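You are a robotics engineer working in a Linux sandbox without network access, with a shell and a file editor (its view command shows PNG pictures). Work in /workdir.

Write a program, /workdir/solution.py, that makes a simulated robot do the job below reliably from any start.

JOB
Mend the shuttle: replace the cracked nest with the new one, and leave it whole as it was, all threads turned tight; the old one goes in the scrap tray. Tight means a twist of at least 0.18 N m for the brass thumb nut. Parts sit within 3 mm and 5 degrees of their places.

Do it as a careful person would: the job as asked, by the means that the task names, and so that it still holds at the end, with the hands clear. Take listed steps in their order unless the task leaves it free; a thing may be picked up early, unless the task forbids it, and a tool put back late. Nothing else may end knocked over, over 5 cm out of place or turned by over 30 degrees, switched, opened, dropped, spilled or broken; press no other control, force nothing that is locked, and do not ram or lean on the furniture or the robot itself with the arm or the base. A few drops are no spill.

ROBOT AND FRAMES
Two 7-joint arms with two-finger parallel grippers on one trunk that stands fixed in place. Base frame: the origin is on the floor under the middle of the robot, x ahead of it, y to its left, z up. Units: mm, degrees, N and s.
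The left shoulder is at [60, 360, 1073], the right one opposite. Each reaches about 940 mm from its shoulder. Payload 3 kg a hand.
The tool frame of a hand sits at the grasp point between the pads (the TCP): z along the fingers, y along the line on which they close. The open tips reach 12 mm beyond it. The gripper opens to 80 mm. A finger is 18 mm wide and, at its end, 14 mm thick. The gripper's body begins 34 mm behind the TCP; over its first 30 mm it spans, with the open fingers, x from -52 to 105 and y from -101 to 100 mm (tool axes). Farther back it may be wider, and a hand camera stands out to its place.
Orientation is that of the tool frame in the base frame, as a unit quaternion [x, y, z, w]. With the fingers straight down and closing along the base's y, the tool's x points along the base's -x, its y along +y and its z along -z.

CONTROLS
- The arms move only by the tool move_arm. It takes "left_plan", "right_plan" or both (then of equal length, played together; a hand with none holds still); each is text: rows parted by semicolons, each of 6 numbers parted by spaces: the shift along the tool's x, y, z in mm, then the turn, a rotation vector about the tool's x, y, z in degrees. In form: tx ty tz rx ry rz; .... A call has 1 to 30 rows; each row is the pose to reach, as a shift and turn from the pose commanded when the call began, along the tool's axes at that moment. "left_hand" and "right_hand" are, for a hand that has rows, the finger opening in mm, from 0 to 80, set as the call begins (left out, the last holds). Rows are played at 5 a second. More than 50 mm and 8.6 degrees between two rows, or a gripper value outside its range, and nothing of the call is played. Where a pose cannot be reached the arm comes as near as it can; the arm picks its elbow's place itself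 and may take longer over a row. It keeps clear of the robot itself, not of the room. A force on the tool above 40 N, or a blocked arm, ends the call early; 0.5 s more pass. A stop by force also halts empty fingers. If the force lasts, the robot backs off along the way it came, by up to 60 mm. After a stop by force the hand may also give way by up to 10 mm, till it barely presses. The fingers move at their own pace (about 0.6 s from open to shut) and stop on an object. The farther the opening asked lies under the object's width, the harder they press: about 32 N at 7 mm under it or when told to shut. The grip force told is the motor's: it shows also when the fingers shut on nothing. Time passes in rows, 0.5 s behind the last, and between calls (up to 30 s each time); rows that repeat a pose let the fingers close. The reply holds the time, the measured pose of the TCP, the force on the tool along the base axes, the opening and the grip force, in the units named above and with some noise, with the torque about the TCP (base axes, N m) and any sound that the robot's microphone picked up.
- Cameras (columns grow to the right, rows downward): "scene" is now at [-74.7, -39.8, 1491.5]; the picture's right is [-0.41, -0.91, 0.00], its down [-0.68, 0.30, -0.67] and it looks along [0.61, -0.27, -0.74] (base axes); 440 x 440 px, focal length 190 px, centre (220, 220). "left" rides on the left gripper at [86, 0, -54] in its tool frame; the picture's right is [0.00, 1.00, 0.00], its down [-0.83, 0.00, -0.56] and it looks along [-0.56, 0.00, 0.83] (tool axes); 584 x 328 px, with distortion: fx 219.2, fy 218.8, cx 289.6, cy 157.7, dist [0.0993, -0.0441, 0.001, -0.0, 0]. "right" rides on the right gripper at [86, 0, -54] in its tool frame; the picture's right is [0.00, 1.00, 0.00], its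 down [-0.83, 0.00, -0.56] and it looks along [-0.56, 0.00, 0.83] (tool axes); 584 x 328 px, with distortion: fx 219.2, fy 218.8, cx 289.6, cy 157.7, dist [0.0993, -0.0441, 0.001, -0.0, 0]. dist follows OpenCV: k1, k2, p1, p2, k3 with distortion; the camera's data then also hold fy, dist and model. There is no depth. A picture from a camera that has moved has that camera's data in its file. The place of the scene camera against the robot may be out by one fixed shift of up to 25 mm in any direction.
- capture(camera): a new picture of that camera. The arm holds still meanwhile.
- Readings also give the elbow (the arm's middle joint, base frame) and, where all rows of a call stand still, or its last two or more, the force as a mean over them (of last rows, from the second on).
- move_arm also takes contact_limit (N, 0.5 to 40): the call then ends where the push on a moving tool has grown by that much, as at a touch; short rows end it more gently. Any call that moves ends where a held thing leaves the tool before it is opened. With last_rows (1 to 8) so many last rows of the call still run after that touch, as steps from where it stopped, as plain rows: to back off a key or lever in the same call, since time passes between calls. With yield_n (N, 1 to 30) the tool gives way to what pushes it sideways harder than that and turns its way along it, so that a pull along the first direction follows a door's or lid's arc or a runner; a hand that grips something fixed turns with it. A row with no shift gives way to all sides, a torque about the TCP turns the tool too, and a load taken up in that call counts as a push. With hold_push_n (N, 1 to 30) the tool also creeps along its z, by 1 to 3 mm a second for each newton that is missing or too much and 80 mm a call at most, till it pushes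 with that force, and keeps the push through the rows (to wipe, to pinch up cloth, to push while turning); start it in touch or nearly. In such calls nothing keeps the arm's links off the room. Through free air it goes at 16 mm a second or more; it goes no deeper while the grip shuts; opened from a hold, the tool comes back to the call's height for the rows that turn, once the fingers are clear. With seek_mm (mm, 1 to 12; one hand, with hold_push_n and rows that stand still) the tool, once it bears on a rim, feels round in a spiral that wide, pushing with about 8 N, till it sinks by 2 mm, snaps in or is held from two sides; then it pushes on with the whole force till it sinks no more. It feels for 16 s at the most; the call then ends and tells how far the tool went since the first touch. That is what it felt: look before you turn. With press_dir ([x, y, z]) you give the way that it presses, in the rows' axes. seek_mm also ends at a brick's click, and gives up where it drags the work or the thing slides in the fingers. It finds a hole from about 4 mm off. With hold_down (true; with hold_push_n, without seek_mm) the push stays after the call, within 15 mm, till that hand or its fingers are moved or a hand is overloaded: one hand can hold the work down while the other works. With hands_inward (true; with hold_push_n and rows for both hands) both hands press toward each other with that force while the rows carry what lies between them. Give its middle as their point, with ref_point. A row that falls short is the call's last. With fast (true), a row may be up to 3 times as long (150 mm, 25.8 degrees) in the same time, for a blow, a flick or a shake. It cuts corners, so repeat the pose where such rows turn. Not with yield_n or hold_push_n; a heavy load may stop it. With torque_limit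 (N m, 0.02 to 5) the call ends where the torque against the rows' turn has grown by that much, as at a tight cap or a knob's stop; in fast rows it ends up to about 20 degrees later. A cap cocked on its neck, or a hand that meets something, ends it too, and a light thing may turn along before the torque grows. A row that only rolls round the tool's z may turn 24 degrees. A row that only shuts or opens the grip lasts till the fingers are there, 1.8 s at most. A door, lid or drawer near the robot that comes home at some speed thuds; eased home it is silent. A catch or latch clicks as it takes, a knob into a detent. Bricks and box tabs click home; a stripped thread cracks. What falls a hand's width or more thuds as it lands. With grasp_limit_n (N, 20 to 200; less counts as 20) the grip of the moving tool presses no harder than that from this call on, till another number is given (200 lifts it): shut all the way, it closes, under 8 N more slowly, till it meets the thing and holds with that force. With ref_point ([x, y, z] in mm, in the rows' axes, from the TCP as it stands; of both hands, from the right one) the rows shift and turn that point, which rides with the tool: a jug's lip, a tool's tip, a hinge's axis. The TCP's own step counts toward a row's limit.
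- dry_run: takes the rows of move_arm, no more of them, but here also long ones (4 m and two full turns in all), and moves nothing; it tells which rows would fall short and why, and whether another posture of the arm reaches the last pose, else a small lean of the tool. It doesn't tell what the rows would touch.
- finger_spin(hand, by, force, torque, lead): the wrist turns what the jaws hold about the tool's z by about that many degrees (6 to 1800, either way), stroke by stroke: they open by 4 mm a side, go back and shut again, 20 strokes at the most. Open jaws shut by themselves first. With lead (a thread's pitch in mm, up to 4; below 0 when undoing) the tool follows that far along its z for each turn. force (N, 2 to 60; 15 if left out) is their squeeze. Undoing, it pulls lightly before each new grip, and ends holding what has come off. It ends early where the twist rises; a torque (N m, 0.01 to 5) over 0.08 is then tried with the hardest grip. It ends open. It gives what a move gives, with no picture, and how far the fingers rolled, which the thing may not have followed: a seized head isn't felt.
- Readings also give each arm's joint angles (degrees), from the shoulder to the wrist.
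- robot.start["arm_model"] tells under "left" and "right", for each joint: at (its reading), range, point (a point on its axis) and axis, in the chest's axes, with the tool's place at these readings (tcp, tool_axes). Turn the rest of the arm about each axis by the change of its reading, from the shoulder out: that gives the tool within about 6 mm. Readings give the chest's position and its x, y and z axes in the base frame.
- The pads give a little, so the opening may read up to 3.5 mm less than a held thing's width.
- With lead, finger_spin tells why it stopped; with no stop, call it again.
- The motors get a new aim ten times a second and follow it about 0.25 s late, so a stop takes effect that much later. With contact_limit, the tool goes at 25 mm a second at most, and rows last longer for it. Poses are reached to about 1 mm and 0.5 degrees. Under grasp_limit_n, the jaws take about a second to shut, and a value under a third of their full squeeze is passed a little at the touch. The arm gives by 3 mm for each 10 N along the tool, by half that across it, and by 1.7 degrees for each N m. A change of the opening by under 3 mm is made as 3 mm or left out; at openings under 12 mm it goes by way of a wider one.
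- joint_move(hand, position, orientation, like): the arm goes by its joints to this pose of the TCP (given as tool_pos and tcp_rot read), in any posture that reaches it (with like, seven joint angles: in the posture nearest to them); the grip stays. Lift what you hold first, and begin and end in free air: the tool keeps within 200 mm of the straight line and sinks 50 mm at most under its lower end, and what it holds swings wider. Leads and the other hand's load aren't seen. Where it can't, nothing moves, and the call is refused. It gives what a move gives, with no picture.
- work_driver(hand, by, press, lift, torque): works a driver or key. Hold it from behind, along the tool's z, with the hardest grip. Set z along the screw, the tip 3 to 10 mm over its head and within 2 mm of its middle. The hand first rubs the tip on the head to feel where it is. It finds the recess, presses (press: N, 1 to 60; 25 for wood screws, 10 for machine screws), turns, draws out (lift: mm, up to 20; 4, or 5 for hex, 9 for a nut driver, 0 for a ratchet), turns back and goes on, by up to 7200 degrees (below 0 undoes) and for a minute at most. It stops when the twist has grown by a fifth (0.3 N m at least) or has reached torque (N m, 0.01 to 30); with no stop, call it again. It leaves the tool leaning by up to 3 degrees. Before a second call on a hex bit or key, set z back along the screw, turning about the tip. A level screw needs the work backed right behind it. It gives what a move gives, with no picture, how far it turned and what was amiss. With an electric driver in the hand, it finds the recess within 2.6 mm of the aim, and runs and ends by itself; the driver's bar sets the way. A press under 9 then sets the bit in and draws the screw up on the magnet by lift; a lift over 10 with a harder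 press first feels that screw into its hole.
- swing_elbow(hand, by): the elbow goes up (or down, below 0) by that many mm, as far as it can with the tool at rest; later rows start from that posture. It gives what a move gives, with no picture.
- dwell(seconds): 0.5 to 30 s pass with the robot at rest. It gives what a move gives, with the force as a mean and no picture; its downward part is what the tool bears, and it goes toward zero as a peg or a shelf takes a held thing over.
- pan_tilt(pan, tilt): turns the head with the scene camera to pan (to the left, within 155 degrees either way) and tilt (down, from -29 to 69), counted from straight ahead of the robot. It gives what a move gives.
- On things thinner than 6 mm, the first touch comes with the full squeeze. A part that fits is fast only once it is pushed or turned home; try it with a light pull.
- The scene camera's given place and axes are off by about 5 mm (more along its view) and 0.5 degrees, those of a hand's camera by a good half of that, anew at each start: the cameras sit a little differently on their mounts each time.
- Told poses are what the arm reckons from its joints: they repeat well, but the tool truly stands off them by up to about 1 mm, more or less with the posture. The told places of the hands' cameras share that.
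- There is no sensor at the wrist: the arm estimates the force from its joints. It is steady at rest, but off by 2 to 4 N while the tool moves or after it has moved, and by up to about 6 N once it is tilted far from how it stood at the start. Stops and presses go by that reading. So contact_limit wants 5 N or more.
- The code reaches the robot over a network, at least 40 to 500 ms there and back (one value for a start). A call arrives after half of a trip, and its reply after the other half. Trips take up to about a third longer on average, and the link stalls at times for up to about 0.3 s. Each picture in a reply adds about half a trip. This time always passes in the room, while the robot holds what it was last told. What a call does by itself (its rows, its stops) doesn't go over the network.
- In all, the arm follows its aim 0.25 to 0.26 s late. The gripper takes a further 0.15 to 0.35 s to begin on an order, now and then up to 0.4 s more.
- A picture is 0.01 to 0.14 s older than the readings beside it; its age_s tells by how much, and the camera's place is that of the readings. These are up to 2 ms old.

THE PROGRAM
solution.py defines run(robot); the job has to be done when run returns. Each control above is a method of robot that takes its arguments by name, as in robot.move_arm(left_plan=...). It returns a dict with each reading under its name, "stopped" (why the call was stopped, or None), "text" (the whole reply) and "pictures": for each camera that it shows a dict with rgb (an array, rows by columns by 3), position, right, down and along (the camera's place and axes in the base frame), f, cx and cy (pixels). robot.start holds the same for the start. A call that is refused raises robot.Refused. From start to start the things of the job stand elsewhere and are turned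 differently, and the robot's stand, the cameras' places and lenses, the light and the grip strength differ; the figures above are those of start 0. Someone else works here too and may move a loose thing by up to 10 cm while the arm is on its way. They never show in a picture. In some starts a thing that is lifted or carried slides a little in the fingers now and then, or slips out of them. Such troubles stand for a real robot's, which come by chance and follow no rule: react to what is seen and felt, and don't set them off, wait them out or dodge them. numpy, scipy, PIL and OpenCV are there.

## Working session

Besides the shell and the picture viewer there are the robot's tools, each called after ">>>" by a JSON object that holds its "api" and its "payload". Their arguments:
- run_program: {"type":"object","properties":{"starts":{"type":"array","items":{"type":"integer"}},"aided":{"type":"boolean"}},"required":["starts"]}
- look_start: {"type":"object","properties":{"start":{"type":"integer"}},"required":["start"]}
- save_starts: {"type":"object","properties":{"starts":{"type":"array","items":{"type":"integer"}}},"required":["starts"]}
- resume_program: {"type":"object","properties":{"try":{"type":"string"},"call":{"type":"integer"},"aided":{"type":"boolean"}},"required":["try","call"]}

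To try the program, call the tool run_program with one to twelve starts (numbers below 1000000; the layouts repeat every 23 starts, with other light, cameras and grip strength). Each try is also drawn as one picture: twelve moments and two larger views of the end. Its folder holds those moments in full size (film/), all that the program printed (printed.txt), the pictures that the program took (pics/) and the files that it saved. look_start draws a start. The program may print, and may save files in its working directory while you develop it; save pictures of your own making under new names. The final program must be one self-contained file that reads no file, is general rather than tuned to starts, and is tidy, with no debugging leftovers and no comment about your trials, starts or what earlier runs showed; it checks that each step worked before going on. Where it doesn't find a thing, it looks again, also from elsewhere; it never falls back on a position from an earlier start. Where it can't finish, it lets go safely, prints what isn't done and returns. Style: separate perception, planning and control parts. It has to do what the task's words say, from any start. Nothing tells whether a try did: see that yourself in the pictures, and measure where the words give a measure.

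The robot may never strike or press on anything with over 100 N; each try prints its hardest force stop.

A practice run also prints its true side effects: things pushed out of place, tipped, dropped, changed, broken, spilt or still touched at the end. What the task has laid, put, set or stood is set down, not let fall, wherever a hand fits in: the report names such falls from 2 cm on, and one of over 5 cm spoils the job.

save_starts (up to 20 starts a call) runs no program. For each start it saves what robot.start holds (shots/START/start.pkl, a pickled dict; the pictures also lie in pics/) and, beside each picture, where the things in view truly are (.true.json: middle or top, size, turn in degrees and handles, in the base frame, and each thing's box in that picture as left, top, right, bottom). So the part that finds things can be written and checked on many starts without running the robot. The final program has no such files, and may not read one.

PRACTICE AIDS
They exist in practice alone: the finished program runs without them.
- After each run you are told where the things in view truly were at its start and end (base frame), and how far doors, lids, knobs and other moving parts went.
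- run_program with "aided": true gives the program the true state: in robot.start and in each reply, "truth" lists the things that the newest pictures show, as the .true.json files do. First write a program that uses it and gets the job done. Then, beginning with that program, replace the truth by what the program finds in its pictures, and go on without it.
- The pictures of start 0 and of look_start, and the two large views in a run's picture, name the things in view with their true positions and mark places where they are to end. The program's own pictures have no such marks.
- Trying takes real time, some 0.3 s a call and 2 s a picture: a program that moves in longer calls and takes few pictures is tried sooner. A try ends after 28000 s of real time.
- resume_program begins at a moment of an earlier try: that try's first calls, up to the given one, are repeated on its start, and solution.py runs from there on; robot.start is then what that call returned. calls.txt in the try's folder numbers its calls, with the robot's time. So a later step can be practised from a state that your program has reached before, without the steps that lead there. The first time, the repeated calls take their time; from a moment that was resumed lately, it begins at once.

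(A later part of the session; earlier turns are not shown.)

```bash
cd /workdir && wc -l dev/src/*.py && cat dev/src/00_head.py dev/src/10_geometry.py dev/src/20_shapes.py
```

```text
    7 dev/src/00_head.py
  236 dev/src/10_geometry.py
   94 dev/src/20_shapes.py
  186 dev/src/30_view.py
  206 dev/src/40_find.py
   86 dev/src/45_room.py
  151 dev/src/50_scene.py
  390 dev/src/60_plan.py
   90 dev/src/70_arm.py
  530 dev/src/80_job.py
 1976 total
"""Mends the shuttle: takes off the thumb nuts, scraps the cracked nest, fits the new one and tightens the nuts.

The right arm does the work and sees with its hand camera. Perception fits known
shapes to edges and colours and keeps a map of the scene; planning chooses grasps,
places and routes that are clear; control takes the steps and checks each of them.
"""

import collections
import contextlib
import functools
import itertools

import cv2
import numpy as np
from scipy import ndimage
from scipy.spatial import ConvexHull
from scipy.spatial.transform import Rotation


class Trouble(Exception):
    """A step did not work out."""


# =============================================================================
# Geometry (mm and degrees; poses of things are 4 x 4 matrices)
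# =============================================================================

def turn(axis, degrees):
    """The pose that turns about the x, y or z axis."""
    i, j = {'x': (1, 2), 'y': (2, 0), 'z': (0, 1)}[axis]
    c, s = np.cos(np.radians(degrees)), np.sin(np.radians(degrees))
    pose = np.eye(4)
    pose[[i, i, j, j], [i, j, i, j]] = c, -s, s, c
    return pose


def shift(x=0.0, y=0.0, z=0.0):
    pose = np.eye(4)
    pose[:3, 3] = x, y, z
    return pose


def nudge(change):
    """The pose of a shift (first three numbers) and a rotation vector (last three)."""
    pose = shift(*change[:3])
    pose[:3, :3] = cv2.Rodrigues(np.radians(np.asarray(change[3:6], float)))[0]
    return pose


def inverse(pose):
    back = np.eye(4)
    back[:3, :3] = pose[:3, :3].T
    back[:3, 3] = -pose[:3, :3].T @ pose[:3, 3]
    return back


def carry(pose, points):
    return np.asarray(points, float) @ pose[:3, :3].T + pose[:3, 3]


def heading(vector):
    return np.degrees(np.arctan2(vector[1], vector[0]))


def tilt_of(pose):
    """The angle between a thing's own z axis and the vertical."""
    return np.degrees(np.arccos(np.clip(pose[2, 2], -1, 1)))


def ring(radius, z, x=0.0, y=0.0, count=24):
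    a = np.linspace(0, 2 * np.pi, count + 1)
    return np.c_[x + radius * np.cos(a), y + radius * np.sin(a), np.full(count + 1, float(z))]


def oblong(xs, ys, z):
    return np.array([(xs[i], ys[j], z) for i, j in ((0, 0), (1, 0), (1, 1), (0, 1), (0, 0))], float)


def tool_pose(at, yaw=0.0, lean=0.0, roll=0.0):
    """The tool pointing down, turned about the vertical, then about its own y and x."""
    return shift(*at) @ turn('z', yaw) @ turn('y', 180 + lean) @ turn('x', roll)


def wrist_yaw(degrees):
    """The same yaw, counted so that it runs through the range of the wrist without a jump."""
    return (degrees + 135) % 360 - 135


def tool_angles(pose):
    """Yaw, lean and roll of a tool pose."""
    yaw = wrist_yaw(heading(-pose[:, 0]))
    return np.array([yaw, np.degrees(np.arcsin(pose[2, 0].clip(-1, 1))), heading(-pose[2, 2:0:-1])])


def angle_between(a, b):
    return np.degrees(np.arccos(np.clip((np.trace(a[:3, :3].T @ b[:3, :3]) - 1) / 2, -1, 1)))


def distance(a, b):
    return np.linalg.norm(a[:3, 3] - b[:3, 3])


def apart(a, b):
    """The distance of two poses as seen from above."""
    return np.linalg.norm(a[:2, 3] - b[:2, 3])


def above(pose, height):
    return shift(z=height) @ pose


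def spun(pose, degrees, axis):
    """The pose turned about the vertical through a point."""
    return shift(*axis) @ turn('z', degrees) @ shift(*-axis) @ pose


def squared(pose, direction):
    """The pose turned in place so that the nearest of its axes lies along a direction."""
    along = direction @ pose[:3, :3]
    nearest = np.abs(along).argmax()
    tip = Rotation.align_vectors([direction], [pose[:3, nearest] * np.sign(along[nearest])])[0]
    return frame(pose[:3, 3], tip.apply(pose[:3, :3].T))


def frame(at, axes):
    """The pose with its origin and its x, y and z axes as given."""
    pose = shift(*at)
    pose[:3, :3] = Rotation.from_matrix(np.transpose(axes)).as_matrix()
    return pose


def glide(start, end, step=45.0, swing=8.0):
    """Evenly spaced tool poses from the start (left out) to the end."""
    a, b = (np.r_[pose[:3, 3], tool_angles(pose)] for pose in (start, end))
    count = int(np.ceil(max(np.linalg.norm(b[:3] - a[:3]) / step, np.abs(b - a)[3:].sum() / swing, 1)))
    return [tool_pose(c[:3], *c[3:]) for c in np.linspace(a, b, count + 1)[1:]]


class Solid:
    """A convex body, given by its corners."""

    def __init__(self, corners):
        self.corners = np.asarray(corners, float)
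        self.planes = np.unique(ConvexHull(self.corners).equations.round(5), axis=0)

    @classmethod
    def box(cls, xs, ys, zs):
        return cls(list(itertools.product(xs, ys, zs)))

    @classmethod
    def drum(cls, radius, zs, x=0.0, y=0.0):
        return cls(np.vstack([ring(radius, z, x, y, 16)[:-1] for z in zs]))

    def surface(self, spacing):
        """Points all over the body's faces."""
        points = [self.corners]
        for a, b, c in self.corners[ConvexHull(self.corners).simplices]:
            count = int(np.linalg.norm([a - b, b - c, c - a], axis=1).max() / spacing) + 1
            points.append([a + ((b - a) * i + (c - a) * j) / count
                           for i in range(count + 1) for j in range(count + 1 - i)])
        points = np.vstack(points)
        kept = np.unique(np.round(points / spacing), axis=0, return_index=True)[1]
        return np.vstack([self.corners, points[kept]])

    def gap(self, points):
        """Distance of the points from the body (a lower bound; below zero inside)."""
        return (points @ self.planes[:, :3].T + self.planes[:, 3]).max(-1)

    def hides(self, eye, points, skin):
        """Whether the body, less a thin skin, lies between the eye and each point."""
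        near = self.planes[:, :3] @ eye + self.planes[:, 3] + skin
        slope = (points - eye) @ self.planes[:, :3].T
        cross = -near / np.where(np.abs(slope) < 1e-9, 1e-9, slope)
        enter = np.where(slope < -1e-9, cross, 0.0).max(1)
        leave = np.where(slope > -1e-9, cross, 1.0).min(1)
        return enter < np.minimum(leave, 1.0)


class Shape:
    """Convex bodies, and the lines on them that show as edges in a picture."""

    def __init__(self, solids, lines=(), spacing=4.0):
        self.solids = list(solids)
        self.corners = np.vstack([solid.corners for solid in self.solids])
        points, tangents = [np.zeros((0, 3))], [np.zeros((0, 3))]
        for line in lines:
            for a, b in zip(line[:-1], line[1:]):
                a, b = np.asarray(a, float), np.asarray(b, float)
                length = np.linalg.norm(b - a)
                count = max(1, int(length / spacing))
                points.append(a + np.outer((np.arange(count) + 0.5) / count, b - a))
                tangents.append(np.tile((b - a) / length, (count, 1)))
        self.points, self.tangents = np.vstack(points), np.vstack(tangents)

    def surface(self):
        return np.vstack([solid.surface(np.clip(np.ptp(solid.corners, axis=0).min() / 4, 6, 18))
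                          for solid in self.solids])

    def core(self):
        """Points that lie well inside the shape's outline from any side."""
        return np.vstack([0.75 * solid.surface(np.ptp(solid.corners, axis=0).max() / 12) + 0.25 * solid.corners.mean(0)
                          for solid in self.solids])


class Thing:
    """A shape at a pose."""

    def __init__(self, shape, pose):
        self.shape, self.pose = shape, pose

    @property
    def at(self):
        return self.pose[:3, 3]

    def moved(self, pose):
        return Thing(self.shape, pose @ self.pose)

    def gap(self, points):
        local = carry(inverse(self.pose), points)
        return np.min([solid.gap(local) for solid in self.shape.solids], axis=0)

    def hides(self, eye, points, skin=0.5):
        back = inverse(self.pose)
        eye, points = carry(back, eye), carry(back, points)
        return np.any([solid.hides(eye, points, skin) for solid in self.shape.solids], axis=0)

    def grazed(self, eye, points):
        """Whether points of the thing lie far back on a face that the eye sees edge-on."""
        sight = eye - points
        return self.hides(eye, points + 12 * sight / np.linalg.norm(sight, axis=1, keepdims=True), skin=-0.7)

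    def lowest(self):
        return carry(self.pose, self.shape.corners)[:, 2].min()

    def highest(self):
        return carry(self.pose, self.shape.corners)[:, 2].max()

    def settled(self):
        """The thing as it comes to rest, when let go, on the nearest of its sides."""
        level = Thing(self.shape, squared(self.pose, np.array([0.0, 0.0, 1.0])))
        return level.moved(shift(z=self.lowest() - level.lowest()))


# =============================================================================
# What is known beforehand: the shapes of the hand and of the parts
# =============================================================================

# The hand, in the tool's frame. A finger's own y starts at its pad.
CAMERA_SEAT = shift(86.4, 0, -54.2) @ turn('y', -34.2) @ turn('z', 90)
FINGER = Shape([Solid.box((-9, 9), (-1, 14), (-6, 12)),
                Solid([(x, y, z) for x in (-10, 10) for y, z in ((6, -6), (15, -6), (14, -24), (25, -24))]),
                Solid.box((-11, 11), (8, 26), (-36, -22))])
FINGER_MARKS = Shape([Solid.box((-1, 1), (15, 17), (-36, -34))],
                     [[(8.9, 1.5, 9.5), (8.9, 12.5, 9.5)], [(8.9, 9.3, -5), (8.9, 9.3, 9)],
                      [(8.9, 14.2, -5), (8.9, 14.2, 9)], [(7.5, 7.9, -5.9), (-7.5, 7.9, -5.9)],
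                      [(-8.9, 1, -5.3), (-8.9, 6.5, -5.3)]], spacing=1.6)
PALM = Shape([Solid([(side * x, y, z) for side in (-1, 1) for y in (-101, 101)
                     for x, z in ((19, -34), (27, -55), (32, -125))]),
              Solid.box((-53, -25), (-18, 18), (-85, -44)),
              Solid([(x, y, z) for y in (-17, 17)
                     for x, z in ((97, -46), (115, -70), (92, -87), (30, -97), (74, -60))]),
              Solid.drum(47, (-290, -105)),
              Solid.drum(24, (-160, -110), -50, -50)])
OPEN = 80.0

# Colours as ranges of hue and a least strength, with the blue mat as the reference.
MAT_CHROMA = np.array([-0.48, -0.30])
HUES = {'blue': (190, 235, 0.27), 'green': (130, 185, 0.22), 'olive': (80, 130, 0.12),
        'brass': (62, 115, 0.45), 'orange': (5, 75, 0.25)}
MAT_RIM = 14.0

# The thumb nut, from the middle of its head; the collar is below.
NUT = Shape([Solid.drum(13.5, (-5.6, 5.8)), Solid.drum(9.1, (-11.7, -5))],
            [ring(13.2, 6.1), ring(4.0, 5.7), ring(13.1, -5.7), ring(9.1, -11.7), ring(3.9, -11.7)])
NUT_DROP, NUT_WIDTH = 12.0, 27.0
PITCH, THREAD = 1.25, 6.5    # how far it travels on its stud in one turn, and in all

# The nest, from its middle: two stud holes, and a pocket on top.
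STUDS = (-38.0, 38.0)
NEST = Shape([Solid.box((-52, 52), (-20, 20), (-11.8, 11.8))],
             [oblong((-51.7, 51.7), (-19.9, 19.9), z) for z in (-11.8, 11.7)]
             + [[(x, y, -11), (x, y, 11)] for x in (-51.7, 51.7) for y in (-19.9, 19.9)]
             + [oblong((-12.9, 12.9), (-7.9, 7.9), 11.7)]
             + [ring(4.6, z, x, count=10) for x in STUDS for z in (-11.8, 11.7)])
NEST_DROP, NEST_WIDTH = 12.0, 40.0
IN_POCKET = list(itertools.product((-8, 0, 8), (-4, 0, 4), [NEST_DROP]))
ROUND_POCKET = list(itertools.product((-21, -8, 8, 21), (-14, 14), [NEST_DROP]))

# The tray, from the middle of its underside.
TRAY_FLOOR, TRAY_INSIDE = 4.0, np.array([77.0, 52.0])
TRAY = Shape([Solid.box((-75, 75), (-50, 50), (0, TRAY_FLOOR))]
             + [Solid([(x, side * y, z) for x in (-73, 73) for y, z in ((49, 1), (52, 1), (52, 40), (54.5, 40))])
                for side in (-1, 1)]
             + [Solid([(side * x, y, z) for y in (-48, 48) for x, z in ((74, 1), (77, 1), (77, 40), (79.5, 40))])
                for side in (-1, 1)],
             [[(-68, side * 54.3, 39.6), (68, side * 54.3, 39.6)] for side in (-1, 1)]
             + [[(side * 79.3, -43, 39.6), (side * 79.3, 43, 39.6)] for side in (-1, 1)])

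# The shuttle, from the bench under the middle of its nest; x points to its end wall and handle.
PLATE_TOP, STUD_TOP = 12.0, 45.0
SHUTTLE = Shape([Solid.box((-79, 100), (-51, 51), (0, PLATE_TOP - 0.2)),
                 Solid.box((100, 105), (-63, 63), (0, 58)),
                 Solid.box((104, 146), (-48, 48), (22, 36))]
                + [Solid.drum(4, (PLATE_TOP - 1, STUD_TOP), x) for x in STUDS],
                [[(100, 51.3, 12), (-79.3, 51.3, 12), (-79.3, -51.3, 12), (100, -51.3, 12)],
                 [(100, -62.9, 58), (100, 62.9, 58)]]
                + [ring(4.6, 13.6, x, y, 10) for x in (-68, 84) for y in (-40, 40)])
NEST_SEAT = shift(z=PLATE_TOP + NEST_DROP)
NUT_SEATS = [shift(x, 0, PLATE_TOP + 2 * NEST_DROP + NUT_DROP) for x in STUDS]

FLOORS = np.array([0, TRAY_FLOOR, PLATE_TOP, 2 * NEST_DROP, PLATE_TOP + 2 * NEST_DROP, STUD_TOP])


class Kind:
    """A kind of loose part: its shape and colour, the ways it can lie on a level top, and the yaws to try."""

    def __init__(self, shape, colour, rests, yaws, guesses=2):
        self.shape, self.colour, self.yaws, self.guesses = shape, colour, yaws, guesses
        self.rests = [shift(z=-Thing(shape, rest).lowest()) @ rest for rest in rests]


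NEST_RESTS = [turn('x', tilt) for tilt in (0, 180, 90, -90)] + [turn('y', 90), turn('y', 90) @ turn('x', 180)]
NUT_KIND = Kind(NUT, 'brass', [turn('x', tilt) for tilt in (0, 180, 90, 54)], range(0, 360, 30), 3)
NEW_KIND = Kind(NEST, 'green', NEST_RESTS, range(0, 180, 15))
OLD_KIND = Kind(NEST, 'olive', NEST_RESTS, range(0, 180, 15))
TRAY_KIND = Kind(TRAY, 'orange', [np.eye(4)], range(0, 180, 15), 6)
NUTS = ('first nut', 'second nut')
KINDS = {'tray': TRAY_KIND, 'old nest': OLD_KIND, 'new nest': NEW_KIND, **dict.fromkeys(NUTS, NUT_KIND)}
SEATS = {'old nest': NEST_SEAT, 'new nest': NEST_SEAT, **dict(zip(NUTS, NUT_SEATS))}
AS_FOUND = {name: Thing(KINDS[name].shape, SEATS[name]) for name in ('old nest', *NUTS)}


def fingers_at(opening, shape=FINGER):
    """Both fingers in the tool's frame."""
    return [Thing(shape, np.diag([1.0, side, 1.0, 1.0]) @ shift(y=opening / 2)) for side in (1, -1)]
```

```bash
cd /workdir && cat dev/src/50_scene.py dev/src/45_room.py
```

```text
# =============================================================================
# Perception: keeping track of the parts
# =============================================================================

class Parts(dict):
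    """The parts whose places are known, by name."""

    def __missing__(self, name):
        raise Trouble(f'the {name} is not where it was')


class Scene:
    """Where the shuttle and the parts are, kept up to date from the pictures."""

    def __init__(self):
        self.camera = Camera()
        self.shuttle = self.room = None
        self.parts = Parts()
        self.missing = {}               # the other parts, each with the place at which to begin looking
        self.mounted = set()            # the parts that sit on the studs
        self.held = self.hold = None    # the part in the hand, and its pose in the tool's frame

    def things(self, *without):
        return [self.shuttle] + [thing for name, thing in self.parts.items() if name not in without]

    def seat(self, name):
        return self.shuttle.pose @ SEATS[name]

    def search(self, name, views):
        return Search(KINDS[name], views, self.things(name), self.room)

    def set_up(self, views, shuttle):
        """Make a first map from some views and the shuttle's rough pose."""
        pose, _ = fit_shuttle_and_camera(views, shuttle, AS_FOUND.values(), self.camera)
        self.shuttle = Thing(SHUTTLE, pose)
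        self.parts = Parts({name: thing.moved(pose) for name, thing in AS_FOUND.items()})
        self.mounted = set(self.parts)
        self.missing = {name: self.shuttle.at for name in KINDS if name not in self.parts}
        self.map_room(views)
        for view in views:
            self.follow_loose(view)

    def map_room(self, views):
        self.room = Room(views, self.things(), self.shuttle.at)

    def observe(self, view):
        """Take in a new picture."""
        if self.held:
            thing, grade = self.search(self.held, [view]).in_hand(view.tool @ self.hold)
            if grade > LIKELY:
                self.hold = inverse(view.tool) @ thing.pose
            view.cover.append(Thing(thing.shape, view.tool @ self.hold))
        self.follow_shuttle(view)
        self.follow_loose(view)

    def follow_shuttle(self, view):
        """From close by, fit the shuttle anew; this also takes out the arm's own error there."""
        if apart(view.tool, self.shuttle.pose) > 60 or distance(view.tool, self.shuttle.pose) > 140:
            return
        back = inverse(self.shuttle.pose)
        pose, share = fit_shuttle([view], self.shuttle.pose, [self.parts[name].moved(back) for name in self.mounted],
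                                  [thing for name, thing in self.parts.items() if name not in self.mounted])
        if share > POSSIBLE:
            self.shuttle = Thing(SHUTTLE, pose)
            self.parts.update({name: self.parts[name].moved(pose @ back) for name in self.mounted})

    def follow_loose(self, view):
        """Check each loose part where it is thought to be, and look for the missing ones."""
        for name in KINDS:
            if name in self.mounted or name == self.held:
                continue
            search, known = self.search(name, [view]), self.parts.get(name)
            in_sight = search.visible(known, view)[1] if known else 0.0
            if known and (in_sight < 0.35 or distance(known.pose, view.eye()) > 450):
                continue
            telling = known and (in_sight > 0.6 or name == 'tray') and apart(known.pose, view.eye()) < 200
            sighting = search.refine(known.pose) if known else best_of([])
            if sighting.grade < SURE:
                other = search.anywhere()
                if other.grade >= SURE and tilt_of(other.thing.pose) < 5:
                    sighting = other
            if sighting.grade > LIKELY:
                self.found(name, sighting.thing)
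            elif telling and sighting.grade < POSSIBLE:
                self.lose(name, known.at)

    def gauge(self, name, view):
        """How far a mounted part is above its seat; None if the view does not show it on the studs."""
        search, seat = self.search(name, [view]), self.seat(name)
        thing, grade = best_of(search.settle(above(seat, z), np.eye(6)[:3], [0.3, 0.3, 3]) for z in (0, 3, 6))
        if grade < POSSIBLE:
            return None
        height = thing.at[2] - seat[2, 3]
        self.parts[name] = Thing(thing.shape, above(seat, height if height > 1.5 else 0))
        return height

    def screw(self, name, degrees):
        """A nut on its stud was turned clockwise; gives the height at which that leaves it."""
        seat = self.seat(name)
        height = np.clip(self.parts[name].at[2] - seat[2, 3] - PITCH * degrees / 360, 0, THREAD + 1)
        self.parts[name] = Thing(NUT, above(seat, height))
        return self.parts[name].at[2]

    def identify(self, name, views, place):
        """Find out from views of several sides how a part lies near a place; False if it is not there."""
        search = self.search(name, views)
        lying = search.anywhere(near=place)
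        if lying.grade < SURE:
            leaning = search.anywhere(free=True, near=place)
            lying = leaning if leaning.grade > lying.grade + 0.03 else lying
        if lying.grade > LIKELY:
            self.found(name, lying.thing)
        return lying.grade > LIKELY

    def found(self, name, thing):
        self.parts[name] = thing
        self.missing.pop(name, None)

    def lose(self, name, place):
        self.parts.pop(name, None)
        self.mounted.discard(name)
        self.missing[name] = np.r_[place[:2], self.room.bench]
        if name == self.held:
            self.held = None

    def take(self, name, hold):
        del self.parts[name]
        self.mounted.discard(name)
        self.held, self.hold = name, hold

    def put(self, pose, mounted=False):
        """The held part is let go at this pose."""
        name, self.held = self.held, None
        self.parts[name] = Thing(KINDS[name].shape, pose).settled()
        if mounted:
            self.mounted.add(name)

    def in_tray(self, name):
        if name not in self.parts or 'tray' not in self.parts:
            return False
        part = self.parts[name].moved(inverse(self.parts['tray'].pose))
        corners = carry(part.pose, part.shape.corners)
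        return bool((np.abs(corners[:, :2]) < TRAY_INSIDE + 4).all()) and part.highest() < TRAY_FLOOR + NEST_WIDTH + 3

    def in_the_way(self, nut):
        """Whether a loose nut lies on something else or close to a nest."""
        part = self.parts[nut]
        nests = [thing for thing in self.parts.values() if thing.shape is NEST]
        return part.lowest() > self.room.bench + 3 or any(nest.gap(part.at) < 30 for nest in nests)


# =============================================================================
# Perception: the free room over the bench
# =============================================================================

def mat_mask(view, things):
    """The large patches of bare mat in a view."""
    mat = view.colours['mat'] & ~view.outline(things + view.cover, 1)
    mat = cv2.morphologyEx(mat.astype(np.uint8), cv2.MORPH_OPEN, np.ones((3, 3), np.uint8))
    _, labels, stats, _ = cv2.connectedComponentsWithStats(mat)
    areas = np.r_[0, stats[1:, cv2.CC_STAT_AREA]]
    return (areas > max(0.03 * areas.max(), 300))[labels]


class Room:
    """A map of what stands on the bench besides the known things.

    Wherever a view shows the mat, nothing is in the way of that ray. What stands
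    behind the mat is taken to lean back no less than the instruction card, a wall
    rises at the mat's right edge, and all else that was not seen counts as taken.
    """

    CELL, CARD_SLOPE = 6.0, 2.75

    def __init__(self, views, things, centre):
        self.bench = centre[2]
        self.origin = centre - [330, 480, 0]
        self.grid = self.origin + self.CELL * np.moveaxis(np.indices((115, 160, 56)), 0, -1)
        self.wall = self._find_wall(views, things, centre)
        heights = self._carve(views, things)
        bare = ndimage.binary_closing(heights == 0, iterations=2)
        self.to_bare = ndimage.distance_transform_edt(~bare, self.CELL)
        self.to_bare[[0, -1], :] = self.to_bare[:, [0, -1]] = np.inf
        self.to_clutter = ndimage.distance_transform_edt(bare & (heights == 0), self.CELL)

        x = self.grid[:, :, 0, 0]
        first, last = np.where(bare, x, np.inf).min(0), np.where(bare, x, -np.inf).max(0)
        heights = np.where(x > last, np.minimum(heights, self.CARD_SLOPE * (x - last)), heights)
        front = np.percentile(first[np.isfinite(first)], 50)
        heights[bare | (x < front + self.CELL) | (self.wall_gap(self.grid[:, :, 0]) < MAT_RIM + 2 * self.CELL)] = 0
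        self.heights = heights
        taken = self.grid[..., 2] - self.bench + self.CELL <= heights[..., None]
        self.gaps = (ndimage.distance_transform_edt(~taken, self.CELL) - self.CELL).astype(np.float32)

    def _find_wall(self, views, things, centre):
        """The wall's plane, from the longest edge of the mat's outline that faces right."""
        rim = np.vstack([view.onto_level(np.argwhere(mat_mask(view, things))[:, ::-1], self.bench) for view in views])
        rim = rim[np.abs(rim - centre).max(1) < 480, :2]
        hull = ConvexHull(rim)
        lengths = np.linalg.norm(np.diff(rim[hull.simplices], axis=1)[:, 0], axis=1)
        edge = hull.equations[np.argmax(lengths * (hull.equations[:, 1] < -0.8))]
        return np.r_[-edge[:2], 0, MAT_RIM - edge[2]]

    def _carve(self, views, things):
        """For each cell, the height from which the views show it to be free."""
        points = self.grid.reshape(-1, 3)
        free, hidden, foreign = np.zeros((3, len(points)), bool)
        for view in views:
            pixels = view.project(points)
            mat = mat_mask(view, things)
            known = view.outline(things, 3) | view.outline(things, 14) & view.colours['blue']
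            free |= view.look_up(mat, pixels)
            hidden |= view.look_up(known, pixels)
            foreign |= view.look_up(view.framed & ~mat & ~known & ~view.outline(view.cover, 4), pixels)
        free = (free | hidden & ~foreign).reshape(self.grid.shape[:3])
        return np.where(free.any(2), self.CELL * free.argmax(2), np.inf)

    def _read(self, table, points):
        cells = np.round((points - self.origin)[..., :table.ndim] / self.CELL).astype(int)
        return table[tuple(np.moveaxis(cells.clip(0, np.array(table.shape) - 1), -1, 0))]

    def wall_gap(self, points):
        return points @ self.wall[:3] + self.wall[3]

    def gap(self, points):
        """Distance of the points from the wall and from what stands on the bench."""
        return np.minimum(self._read(self.gaps, points), self.wall_gap(points))

    def bears(self, thing):
        """Whether a thing is over the mat, unlike a print on the card or the floor beyond the bench."""
        return np.median(self._read(self.to_bare, carry(thing.pose, thing.shape.corners))) < 20

    def bare_radius(self, points):
        """How far the mat is bare round the points, known things aside."""
        return self._read(self.to_clutter, points)
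```

```bash
cd /workdir && cat dev/src/60_plan.py
```

```text
# =============================================================================
# Planning: the arm's postures
# =============================================================================

class Chain:
    """The joints of an arm. The third one swings the elbow, and names the posture."""

    ELBOW, WRIST = 3, 4

    def __init__(self, start, side):
        model, chest = start['arm_model'][side], frame(start['chest position'], start['chest axes'])
        self.readings, self.ranges = np.array(model['at'], float), np.array(model['range'], float)
        self.points = carry(chest, model['point'])
        self.axes = np.array([chest[:3, :3] @ axis / np.linalg.norm(axis) for axis in model['axis']])
        self.tool = chest @ frame(model['tcp'], model['tool_axes'])
        self.shoulder = self.points[1]

    def forward(self, joints):
        """The tool's pose, and a point and the axis of each joint."""
        pose, points, axes = np.eye(4), [], []
        for point, axis, angle in zip(self.points, self.axes, joints - self.readings):
            points.append(carry(pose, point))
            axes.append(pose[:3, :3] @ axis)
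            pose = pose @ nudge([*point, *axis * angle]) @ shift(*-point)
        return pose @ self.tool, np.array(points), np.array(axes)

    def solve(self, joints, goal, swing=None):
        """The joints that reach a pose with the least change, or with the given swing; None if out of reach."""
        joints = np.array(joints, float)
        if swing is not None:
            joints[2] = swing
        for _ in range(20):
            tool, points, axes = self.forward(joints)
            miss = np.r_[(goal - tool)[:3, 3] / 300, cv2.Rodrigues(goal[:3, :3] @ tool[:3, :3].T)[0][:, 0]]
            if np.linalg.norm(miss) < 1e-4:
                return joints
            slopes = np.vstack([np.cross(axes, tool[:3, 3] - points).T / 300, axes.T])
            slopes[:, 2] *= swing is None
            step = slopes.T @ np.linalg.solve(slopes @ slopes.T + 1e-4 * np.eye(6), miss)
            joints += np.degrees(step) * min(1.0, 0.4 / np.abs(step).max())
        return None

    def usual(self, goal):
        """Joints with the elbow up from which to solve for a pose."""
        bearing = heading(goal[:3, 3] - self.shoulder)
        return np.array([bearing, 45, 0, 90, 0, 45, bearing - tool_angles(goal)[0]])

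    def spare(self, joints, room):
        """By about how many mm a posture keeps its distance from the room and from the joints' ends."""
        if joints is None:
            return -np.inf
        gaps = room.gap(self.forward(joints)[1][[self.ELBOW, self.WRIST]]) - (150, 85)
        lows, highs = self.ranges.T
        ends = np.r_[joints - lows - 6, highs - 6 - joints, joints[3] - 45, 60 - abs(joints[2])]
        return min(gaps.min(), 5 * ends.min())

    def reaches(self, goal, room, give=0.0):
        swing = 0.17 * tool_angles(goal)[0] - 20
        joints = self.solve(self.usual(goal), goal, swing)
        return joints is not None and any(self.spare(self.solve(joints, goal, swing + more), room) > -give
                                          for more in (0, -15, 15, -30))

    def stretches_to(self, goal):
        """Whether the arm gets to a pose at all before its elbow is straight."""
        joints = self.solve(self.usual(goal), goal, 0.0)
        return joints is not None and joints[3] > 36

    def posture_for(self, joints, start, path, room):
        """A better posture in which to begin a path; None if the present one will do."""
        def least_spare(posture):
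            least = 0.0
            for pose in path:
                posture = None if posture is None else self.solve(posture, pose)
                least = min(least, self.spare(posture, room))
            return least

        best, best_spare = None, least_spare(joints) + 3
        for change in (-12, 12, -24, 24, -36, 36):
            if best_spare >= 0:
                break
            other = self.solve(joints, start, joints[2] + change)
            if self.spare(other, room) >= min(0.0, self.spare(joints, room)) and least_spare(other) > best_spare:
                best, best_spare = other, least_spare(other)
        return best


# =============================================================================
# Planning: grasps, places and routes
# =============================================================================

Grip = collections.namedtuple('Grip', 'pose closing width rises')
Grasp = collections.namedtuple('Grasp', 'tool hold opening width margin')

PLAY = 12.0             # how much wider than a part the fingers open to let it go
RISE = 3.0              # how far above a part's middle the TCP holds it
STROKE = (-100, 120)    # the widest turn of the hand on a nut


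class Planner:
    """Chooses tool poses that the arm reaches and at which the hand is clear.

    Goals are functions that list, for a part's shape and its pose in the hand,
    the tool poses at which it could be let go, the best first.
    """

    MARGINS = (12.0, 5.0)
    FINGER_MARGIN = 2.2

    def __init__(self, chain, scene):
        self.chain, self.scene = chain, scene
        self.blocked = []    # grasps on the way to which the hand met something

    @property
    def give(self):
        """Limits give a little once a part is in the hand, since it never sits there quite as planned."""
        return 2.0 if self.scene.held else 0.0

    @staticmethod
    @functools.lru_cache
    def finger_points(opening):
        return np.vstack([carry(finger.pose, FINGER.surface) for finger in fingers_at(opening)])

    def gap(self, points, without=None):
        """The least distance of the points from the bench and the things on it."""
        bench = self.scene.room.bench
        low = points[points[:, 2] < bench + 125]
        return min(points[:, 2].min() - bench,
                   *(thing.gap(low).min(initial=np.inf) for thing in self.scene.things(without)))

    def clear(self, tool, opening, margin, without=None):
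        for body, least in ((PALM.corners, margin), (self.finger_points(opening), self.FINGER_MARGIN),
                            (PALM.surface, margin)):
            points = carry(tool, body)
            if self.scene.room.gap(points).min() + self.give < margin or self.gap(points, without) + self.give < least:
                return False
        return True

    def handy(self, tool):
        yaw, lean, roll = tool_angles(tool)
        return max(-115 - yaw, yaw - 190, -50 - lean, lean - 55, abs(roll) - 30) <= 1.5 * self.give

    def fits(self, tool, opening, margin, without=None):
        return (self.handy(tool) and self.clear(tool, opening, margin, without)
                and self.chain.reaches(tool, self.scene.room, 4 * self.give))

    # ----- grasps

    @staticmethod
    def grips(thing):
        """The ways to close on a part, for each of the poses in which it looks alike."""
        if thing.shape is NUT:
            axis = thing.pose[:3, 2]
            across = np.cross(axis, [1, 0, 0] if abs(axis[2]) > 0.95 else [0, 0, 1])
            across /= np.linalg.norm(across)
            first = frame(thing.at, [np.cross(across, axis), across, axis])
            poses = [first @ turn('z', spin) for spin in range(0, 360, 15)]
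            return [Grip(pose, pose[:3, 1], NUT_WIDTH, (RISE, 4.5, 6, 9, 11.5)) for pose in poses]
        poses, rises = [thing.pose, thing.pose @ turn('z', 180)], (RISE, 6, 9, 12, 15, 19, 23)
        grips = ([Grip(pose, pose[:3, 1], NEST_WIDTH, rises) for pose in poses]
                 + [Grip(thing.pose, side * thing.pose[:3, 2], 2 * NEST_DROP, rises) for side in (1, -1)])
        if np.abs(thing.pose[2, 1:3]).min() > 0.15:    # it leans, and may be taken by two edges
            level = turn('z', heading(thing.pose[:, 0]))[:3, 1]
            width = np.ptp(carry(thing.pose, NEST.corners) @ level)
            grips += [Grip(thing.pose, side * level, width, (RISE, 5.5, 8)) for side in (1, -1)]
        return grips

    def grasps(self, thing, yaw_now):
        """All grasps of a part, the plainest first. A twisted one turns the part as the fingers shut."""
        long = thing.shape is NEST
        choices = []
        places = [(grip, carry(grip.pose, [offset, 0, 0]) + [0, 0, rise], abs(offset) / 8 + rise / 2)
                  for grip in self.grips(thing) if abs(grip.closing[2]) < 0.45
                  for rise in grip.rises for offset in ((0, -12, 12, -24, 24, -36, 36) if long else [0])]
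        for ((pose, closing, width, _), at, cost), lean, twist, cramped in itertools.product(
                [place for place in places if not long or thing.gap(place[1]) < 3.5],
                (0, 10, -10, 20, -20, -30, 30, 40, -40, 48, -48),
                (0, 14, -14, 28, -28, 42, -42) if long else [0],
                (False, True)):
            yaw = wrist_yaw(heading(closing) - 90 + twist)
            cost += (abs(lean) / 8 + abs(twist) / 3 + 3 * cramped + 20 * abs(closing[2])
                     + abs(yaw - yaw_now) / 150 + max(0, abs(yaw - 10) - 100) / 15)
            choices.append((cost, pose, closing, width, at, lean, twist, cramped))
        for _, pose, closing, width, at, lean, twist, cramped in sorted(choices, key=lambda choice: choice[0]):
            square = tool_pose(at, heading(closing) - 90, 0, -np.degrees(np.arcsin(closing[2]))) @ turn('y', lean)
            across = width / np.cos(np.radians(twist)) + 18 * np.tan(np.radians(abs(twist)))
            yield Grasp(spun(square, twist, at), inverse(square) @ pose,
                        min(round(across + (10 if cramped else 17)), OPEN), width, self.MARGINS[cramped])

    def grasp(self, name, goals, yaw_now):
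        """The plainest grasp of a part from which it can be brought to a goal; None if there is none."""
        thing, room = self.scene.parts[name], self.scene.room
        for grasp in self.grasps(thing, yaw_now):
            if (any(distance(grasp.tool, tool) < 5 and angle_between(grasp.tool, tool) < 8 for tool in self.blocked)
                    or not any(map(self.handy, goals(thing.shape, grasp.hold)))
                    or not self.fits(grasp.tool, grasp.opening, grasp.margin)):
                continue
            turned = grasp.tool @ grasp.hold
            body = carry(turned, thing.shape.surface)
            if abs(turned[:3, 0] @ thing.pose[:3, 0]) < 0.99 and thing.shape is NEST and (
                    room.gap(body).min() < 2 or self.gap(body, name) < -1):
                continue
            if self.release(name, grasp.hold, grasp.width, goals) is not None:
                return grasp
        return None

    def release(self, name, hold, width, goals):
        """The best tool pose at which to let go a part that is held so; None if there is none.

        The hand feels its way down to it, so the fingertips may touch a little before the part does.
        """
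        return next((tool for margin in self.MARGINS for tool in goals(KINDS[name].shape, hold)
                     if self.fits(above(tool, 4), round(width + PLAY), margin, name)), None)

    def lanes(self, name):
        """Directions and lengths by which a part could be pushed to have more room round it, the best first."""
        thing, lanes = self.scene.parts[name], []
        body, foot = carry(thing.pose, thing.shape.surface), np.r_[thing.at[:2], self.scene.room.bench]
        for angle in heading(thing.pose[:, 0]) + np.arange(0, 360, 30 if name in NUTS else 90):
            way = turn('z', angle)[:3, 0]
            for length in range(10, 131, 10):
                if self.gap(body + way * length, name) < -3 or self.scene.room.gap(body + way * length).min() < 0:
                    break
                before, after = self.spare_round(name, np.array([foot, foot + way * length]))
                if after > before + 10:
                    lanes.append((length / 10 - min(after, 25), angle, length))
        return [lane[1:] for lane in sorted(lanes)]

    def push(self, name):
        """The first and the last pose of a push with shut fingers along a lane; None if there is none."""
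        thing = self.scene.parts[name]
        body = carry(thing.pose, thing.shape.surface)
        for angle, length in self.lanes(name):
            way = turn('z', angle)[:3, 0]
            rear = body[body @ way < (body @ way).min() + 4].mean(0)
            yaws = sorted((wrist_yaw(angle + quarter) for quarter in (0, 90, 180, 270)), key=abs)
            for rise, lean, back, yaw in itertools.product((RISE, 8, 13), (0, -20, 20), (15, 21), yaws):
                start, end = (tool_pose(rear + way * run + [0, 0, rise], yaw, lean) for run in (-back, length - 12))
                if (self.fits(start, 0, self.MARGINS[-1]) and self.fits(end, 0, self.MARGINS[-1], name)
                        and all(self.clear(tool, 0, self.MARGINS[-1], name) for tool in glide(start, end, 8))):
                    return start, end
        return None

    # ----- goals

    @staticmethod
    def askew(shape, hold):
        """Whether a nest is held by two edges and not by two faces."""
        return shape is NEST and np.abs(hold[1, :3]).max() < 0.99

    def spare_round(self, name, points):
        """How much bare mat would be left round a part at each of these points."""
        gaps = [thing.gap(points + [0, 0, 6]) for thing in self.scene.things(name)]
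        radius = np.linalg.norm(KINDS[name].shape.corners[:, :2], axis=1).max()
        return np.min([self.scene.room.bare_radius(points), *gaps], axis=0) - radius

    def spots(self, name, near):
        """A few bare places on the mat for a part, each with room for the hand."""
        room = self.scene.room
        points = room.grid[::3, ::3, 0].reshape(-1, 3)
        spare = self.spare_round(name, points)
        shortfalls = [50 - spare, 140 - room.wall_gap(points), 140 - room.gap(points + [0, 0, 60]),
                      np.linalg.norm((points - self.chain.shoulder)[:, :2], axis=1) - 720]
        cost = np.linalg.norm(points - near, axis=1) + 6 * np.maximum(0, shortfalls).sum(0)
        chosen = []
        for point in points[np.argsort(cost)][spare[np.argsort(cost)] > 8]:
            if len(chosen) < 5 and all(np.linalg.norm(point - other) > 40 for other in chosen):
                chosen.append(point)
        return chosen

    def on_bench(self, name, near, upright=True):
        """Goals on the bare mat: upright, or else tipped with the top toward the robot, to be righted from there."""
        slack = (0, 6, -6, 12, -12, 20, -20) if name in NUTS else (0, 4, -4, 8, -8)
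        tips = slack if upright else [side * 90 + more for more in slack for side in (1, -1)]
        spots, yaw_now = self.spots(name, near[:3, 3]), tool_angles(near)[0]

        def awkwardness(tool, hold):
            return abs(tool_angles(tool)[0] - yaw_now) if upright else (tool @ hold)[0, 2]

        def goals(shape, hold):
            for tip in () if self.askew(shape, hold) else tips:
                tool = above(turn('y', tip) @ inverse(hold), -Thing(shape, turn('y', tip)).lowest())
                tool = turn('z', -tool_angles(tool)[0]) @ tool
                if self.handy(tool) and carry(tool, PALM.corners)[:, 2].min() > 0:
                    tools = sorted((turn('z', yaw) @ tool for yaw in [yaw_now, *range(-90, 181, 30)]),
                                   key=lambda turned: awkwardness(turned, hold))
                    yield from (shift(*spot) @ turned for spot in spots if self.spare_round(name, spot[None])[0] > 5
                                for turned in tools[:None if upright else 5])
        return goals

    def anyhow(self, name, near):
        """Goals on the bare mat for a part however it is held; it tips onto a side when it is let go."""
        spots, yaw_now = self.spots(name, near[:3, 3]), tool_angles(near)[0]

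        def goals(shape, hold):
            for lean, spot, yaw in itertools.product((0, 20, -20, 40), spots, (yaw_now, 0, 60, -60)):
                tool = tool_pose(spot, yaw, lean)
                yield above(tool, spot[2] - Thing(shape, tool @ hold).lowest())
        return goals

    def in_tray(self, shape, hold):
        """Goals for a nest flat on the tray's floor."""
        tray = self.scene.parts['tray'].pose @ shift(z=TRAY_FLOOR)
        for rest in OLD_KIND.rests[:4]:
            if (rest @ inverse(hold))[2, 2] < -0.6 and not self.askew(shape, hold):
                tools = [tray @ shift(x) @ turn('z', end + skew) @ rest @ inverse(hold)
                         for x, skew in ((0, 0), (-13, 0), (13, 0), (0, 15), (0, -15)) for end in (0, 180)]
                yield from sorted(tools, key=lambda tool: abs(tool_angles(tool)[0] - 10) > 95)

    def on_studs(self, shape, hold):
        """Goals for a nest on the shuttle; it has to be held squarely and near its middle to be pushed home."""
        if abs(hold[0, 3]) < 16 + self.give and hold[2, 2] < 0.01 * self.give - 0.92 and abs(hold[1, 0]) < 0.025:
            tools = [self.scene.seat('new nest') @ turn('z', end) @ inverse(hold) for end in (0, 180)]
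            yield from sorted(tools, key=lambda tool: abs(tool_angles(tool)[0] - 10))

    def on_thread(self, name):
        """Goals for a nut, held straight, at the beginning of its stud's thread and of a stroke."""
        yaw = self.stroke(name)[1]

        def goals(shape, hold):
            if abs(hold[0, 3]) < 3.5 and -1 < hold[2, 3] < 8 and hold[2, 2] < -0.99:
                place = self.scene.seat(name)[:3, 3] + [0, 0, THREAD]
                yield shift(*place) @ turn('z', yaw - tool_angles(inverse(hold))[0]) @ inverse(hold)
        return goals

    def stroke(self, name):
        """The widest range of yaw in which the hand can turn a nut."""
        place = self.scene.seat(name)[:3, 3] + [0, 0, RISE + 1]
        runs = itertools.groupby(range(STROKE[0], STROKE[1] + 1, 10), lambda yaw: self.clear(
            tool_pose(place, yaw), NUT_WIDTH + PLAY, self.MARGINS[-1], name))
        yaws = max((list(run) for clear, run in runs if clear), key=len, default=[0])
        if yaws[-1] - yaws[0] < 40:
            raise Trouble(f'there is no room to turn the {name}')
        return yaws[0], yaws[-1]

    def viewpoints(self, place, height):
        """Tool poses at a height over the bench from which the camera looks at a place, each from another side."""
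        for yaws in ((0, 15, -15), (55, 40, 70), (-55, -40, -70), (105, 120, 90), (-100, -90), (165, 150, 180)):
            for lean, yaw in itertools.product((0, -15, 15, 30), yaws):
                tool = tool_pose((0, 0, self.scene.room.bench + height), yaw, lean)
                eye = tool @ CAMERA_SEAT
                aim = eye[:3, 3] + eye[:3, 2] * (place[2] - eye[2, 3]) / eye[2, 2]
                tool = shift(*place - aim) @ tool
                if self.fits(tool, OPEN, self.MARGINS[0]):
                    yield tool
                    break

    # ----- routes

    def route(self, start, goal, opening):
        """The corners of a clear way between two tool poses: up, across and down; None if there is none."""
        scene, room = self.scene, self.scene.room
        body = [PALM.surface, self.finger_points(round(opening))]
        if scene.held:
            body.append(carry(scene.hold, KINDS[scene.held].shape.surface))
        body = np.vstack(body)

        def raised(tool, level):
            return above(tool, max(0.0, room.bench + level - carry(tool, body)[:, 2].min()))

        def drawn_in(tool, from_wall, reach):
            """The tool at least so far from the wall, and at most so far out from the shoulder."""
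            tool = shift(*room.wall[:3] * max(0.0, from_wall - room.wall_gap(tool[:3, 3]))) @ tool
            out = (tool[:3, 3] - self.chain.shoulder)[:2]
            return shift(*out * min(0.0, reach / np.linalg.norm(out) - 1)) @ tool

        def clear(tool):
            points = carry(tool, body)
            return room.gap(points).min() >= room_margin and self.gap(points) >= leeway

        def ways(level, limits):
            """Turning on the way, or only at its end, or only at its beginning."""
            first, last = raised(start, level), raised(goal, level)
            a, b = drawn_in(first, *limits), drawn_in(last, *limits)
            across = shift(*(b - a)[:3, 3])
            for middle in ([], [raised(across @ a, level)], [raised(inverse(across) @ b, level)]):
                yield [first, a, *middle, b, last]

        leeway = 22 if scene.held and scene.held not in NUTS else 5    # a nest may tip in the fingers
        room_margin = min(11.0, *(room.wall_gap(carry(tool, body)).min() for tool in (start, goal))) - 1
        choices = [(level + detour, level, limits) for level in range(72 if scene.missing else 48, 260, 12)
                   for detour, limits in ((0, (0, np.inf)), (30, (150, np.inf)), (120, (150, 600)))]
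        for _, level, limits in sorted(choices):
            for corners in ways(level, limits):
                legs = [leg for leg in itertools.pairwise(corners) if not np.allclose(*leg)]
                if (all(clear(tool) for leg in legs for tool in glide(*leg, 10, 5))
                        and all(self.chain.stretches_to(tool) for leg in legs for tool in glide(*leg, 45, 12))):
                    return corners + [goal]
        return None
```

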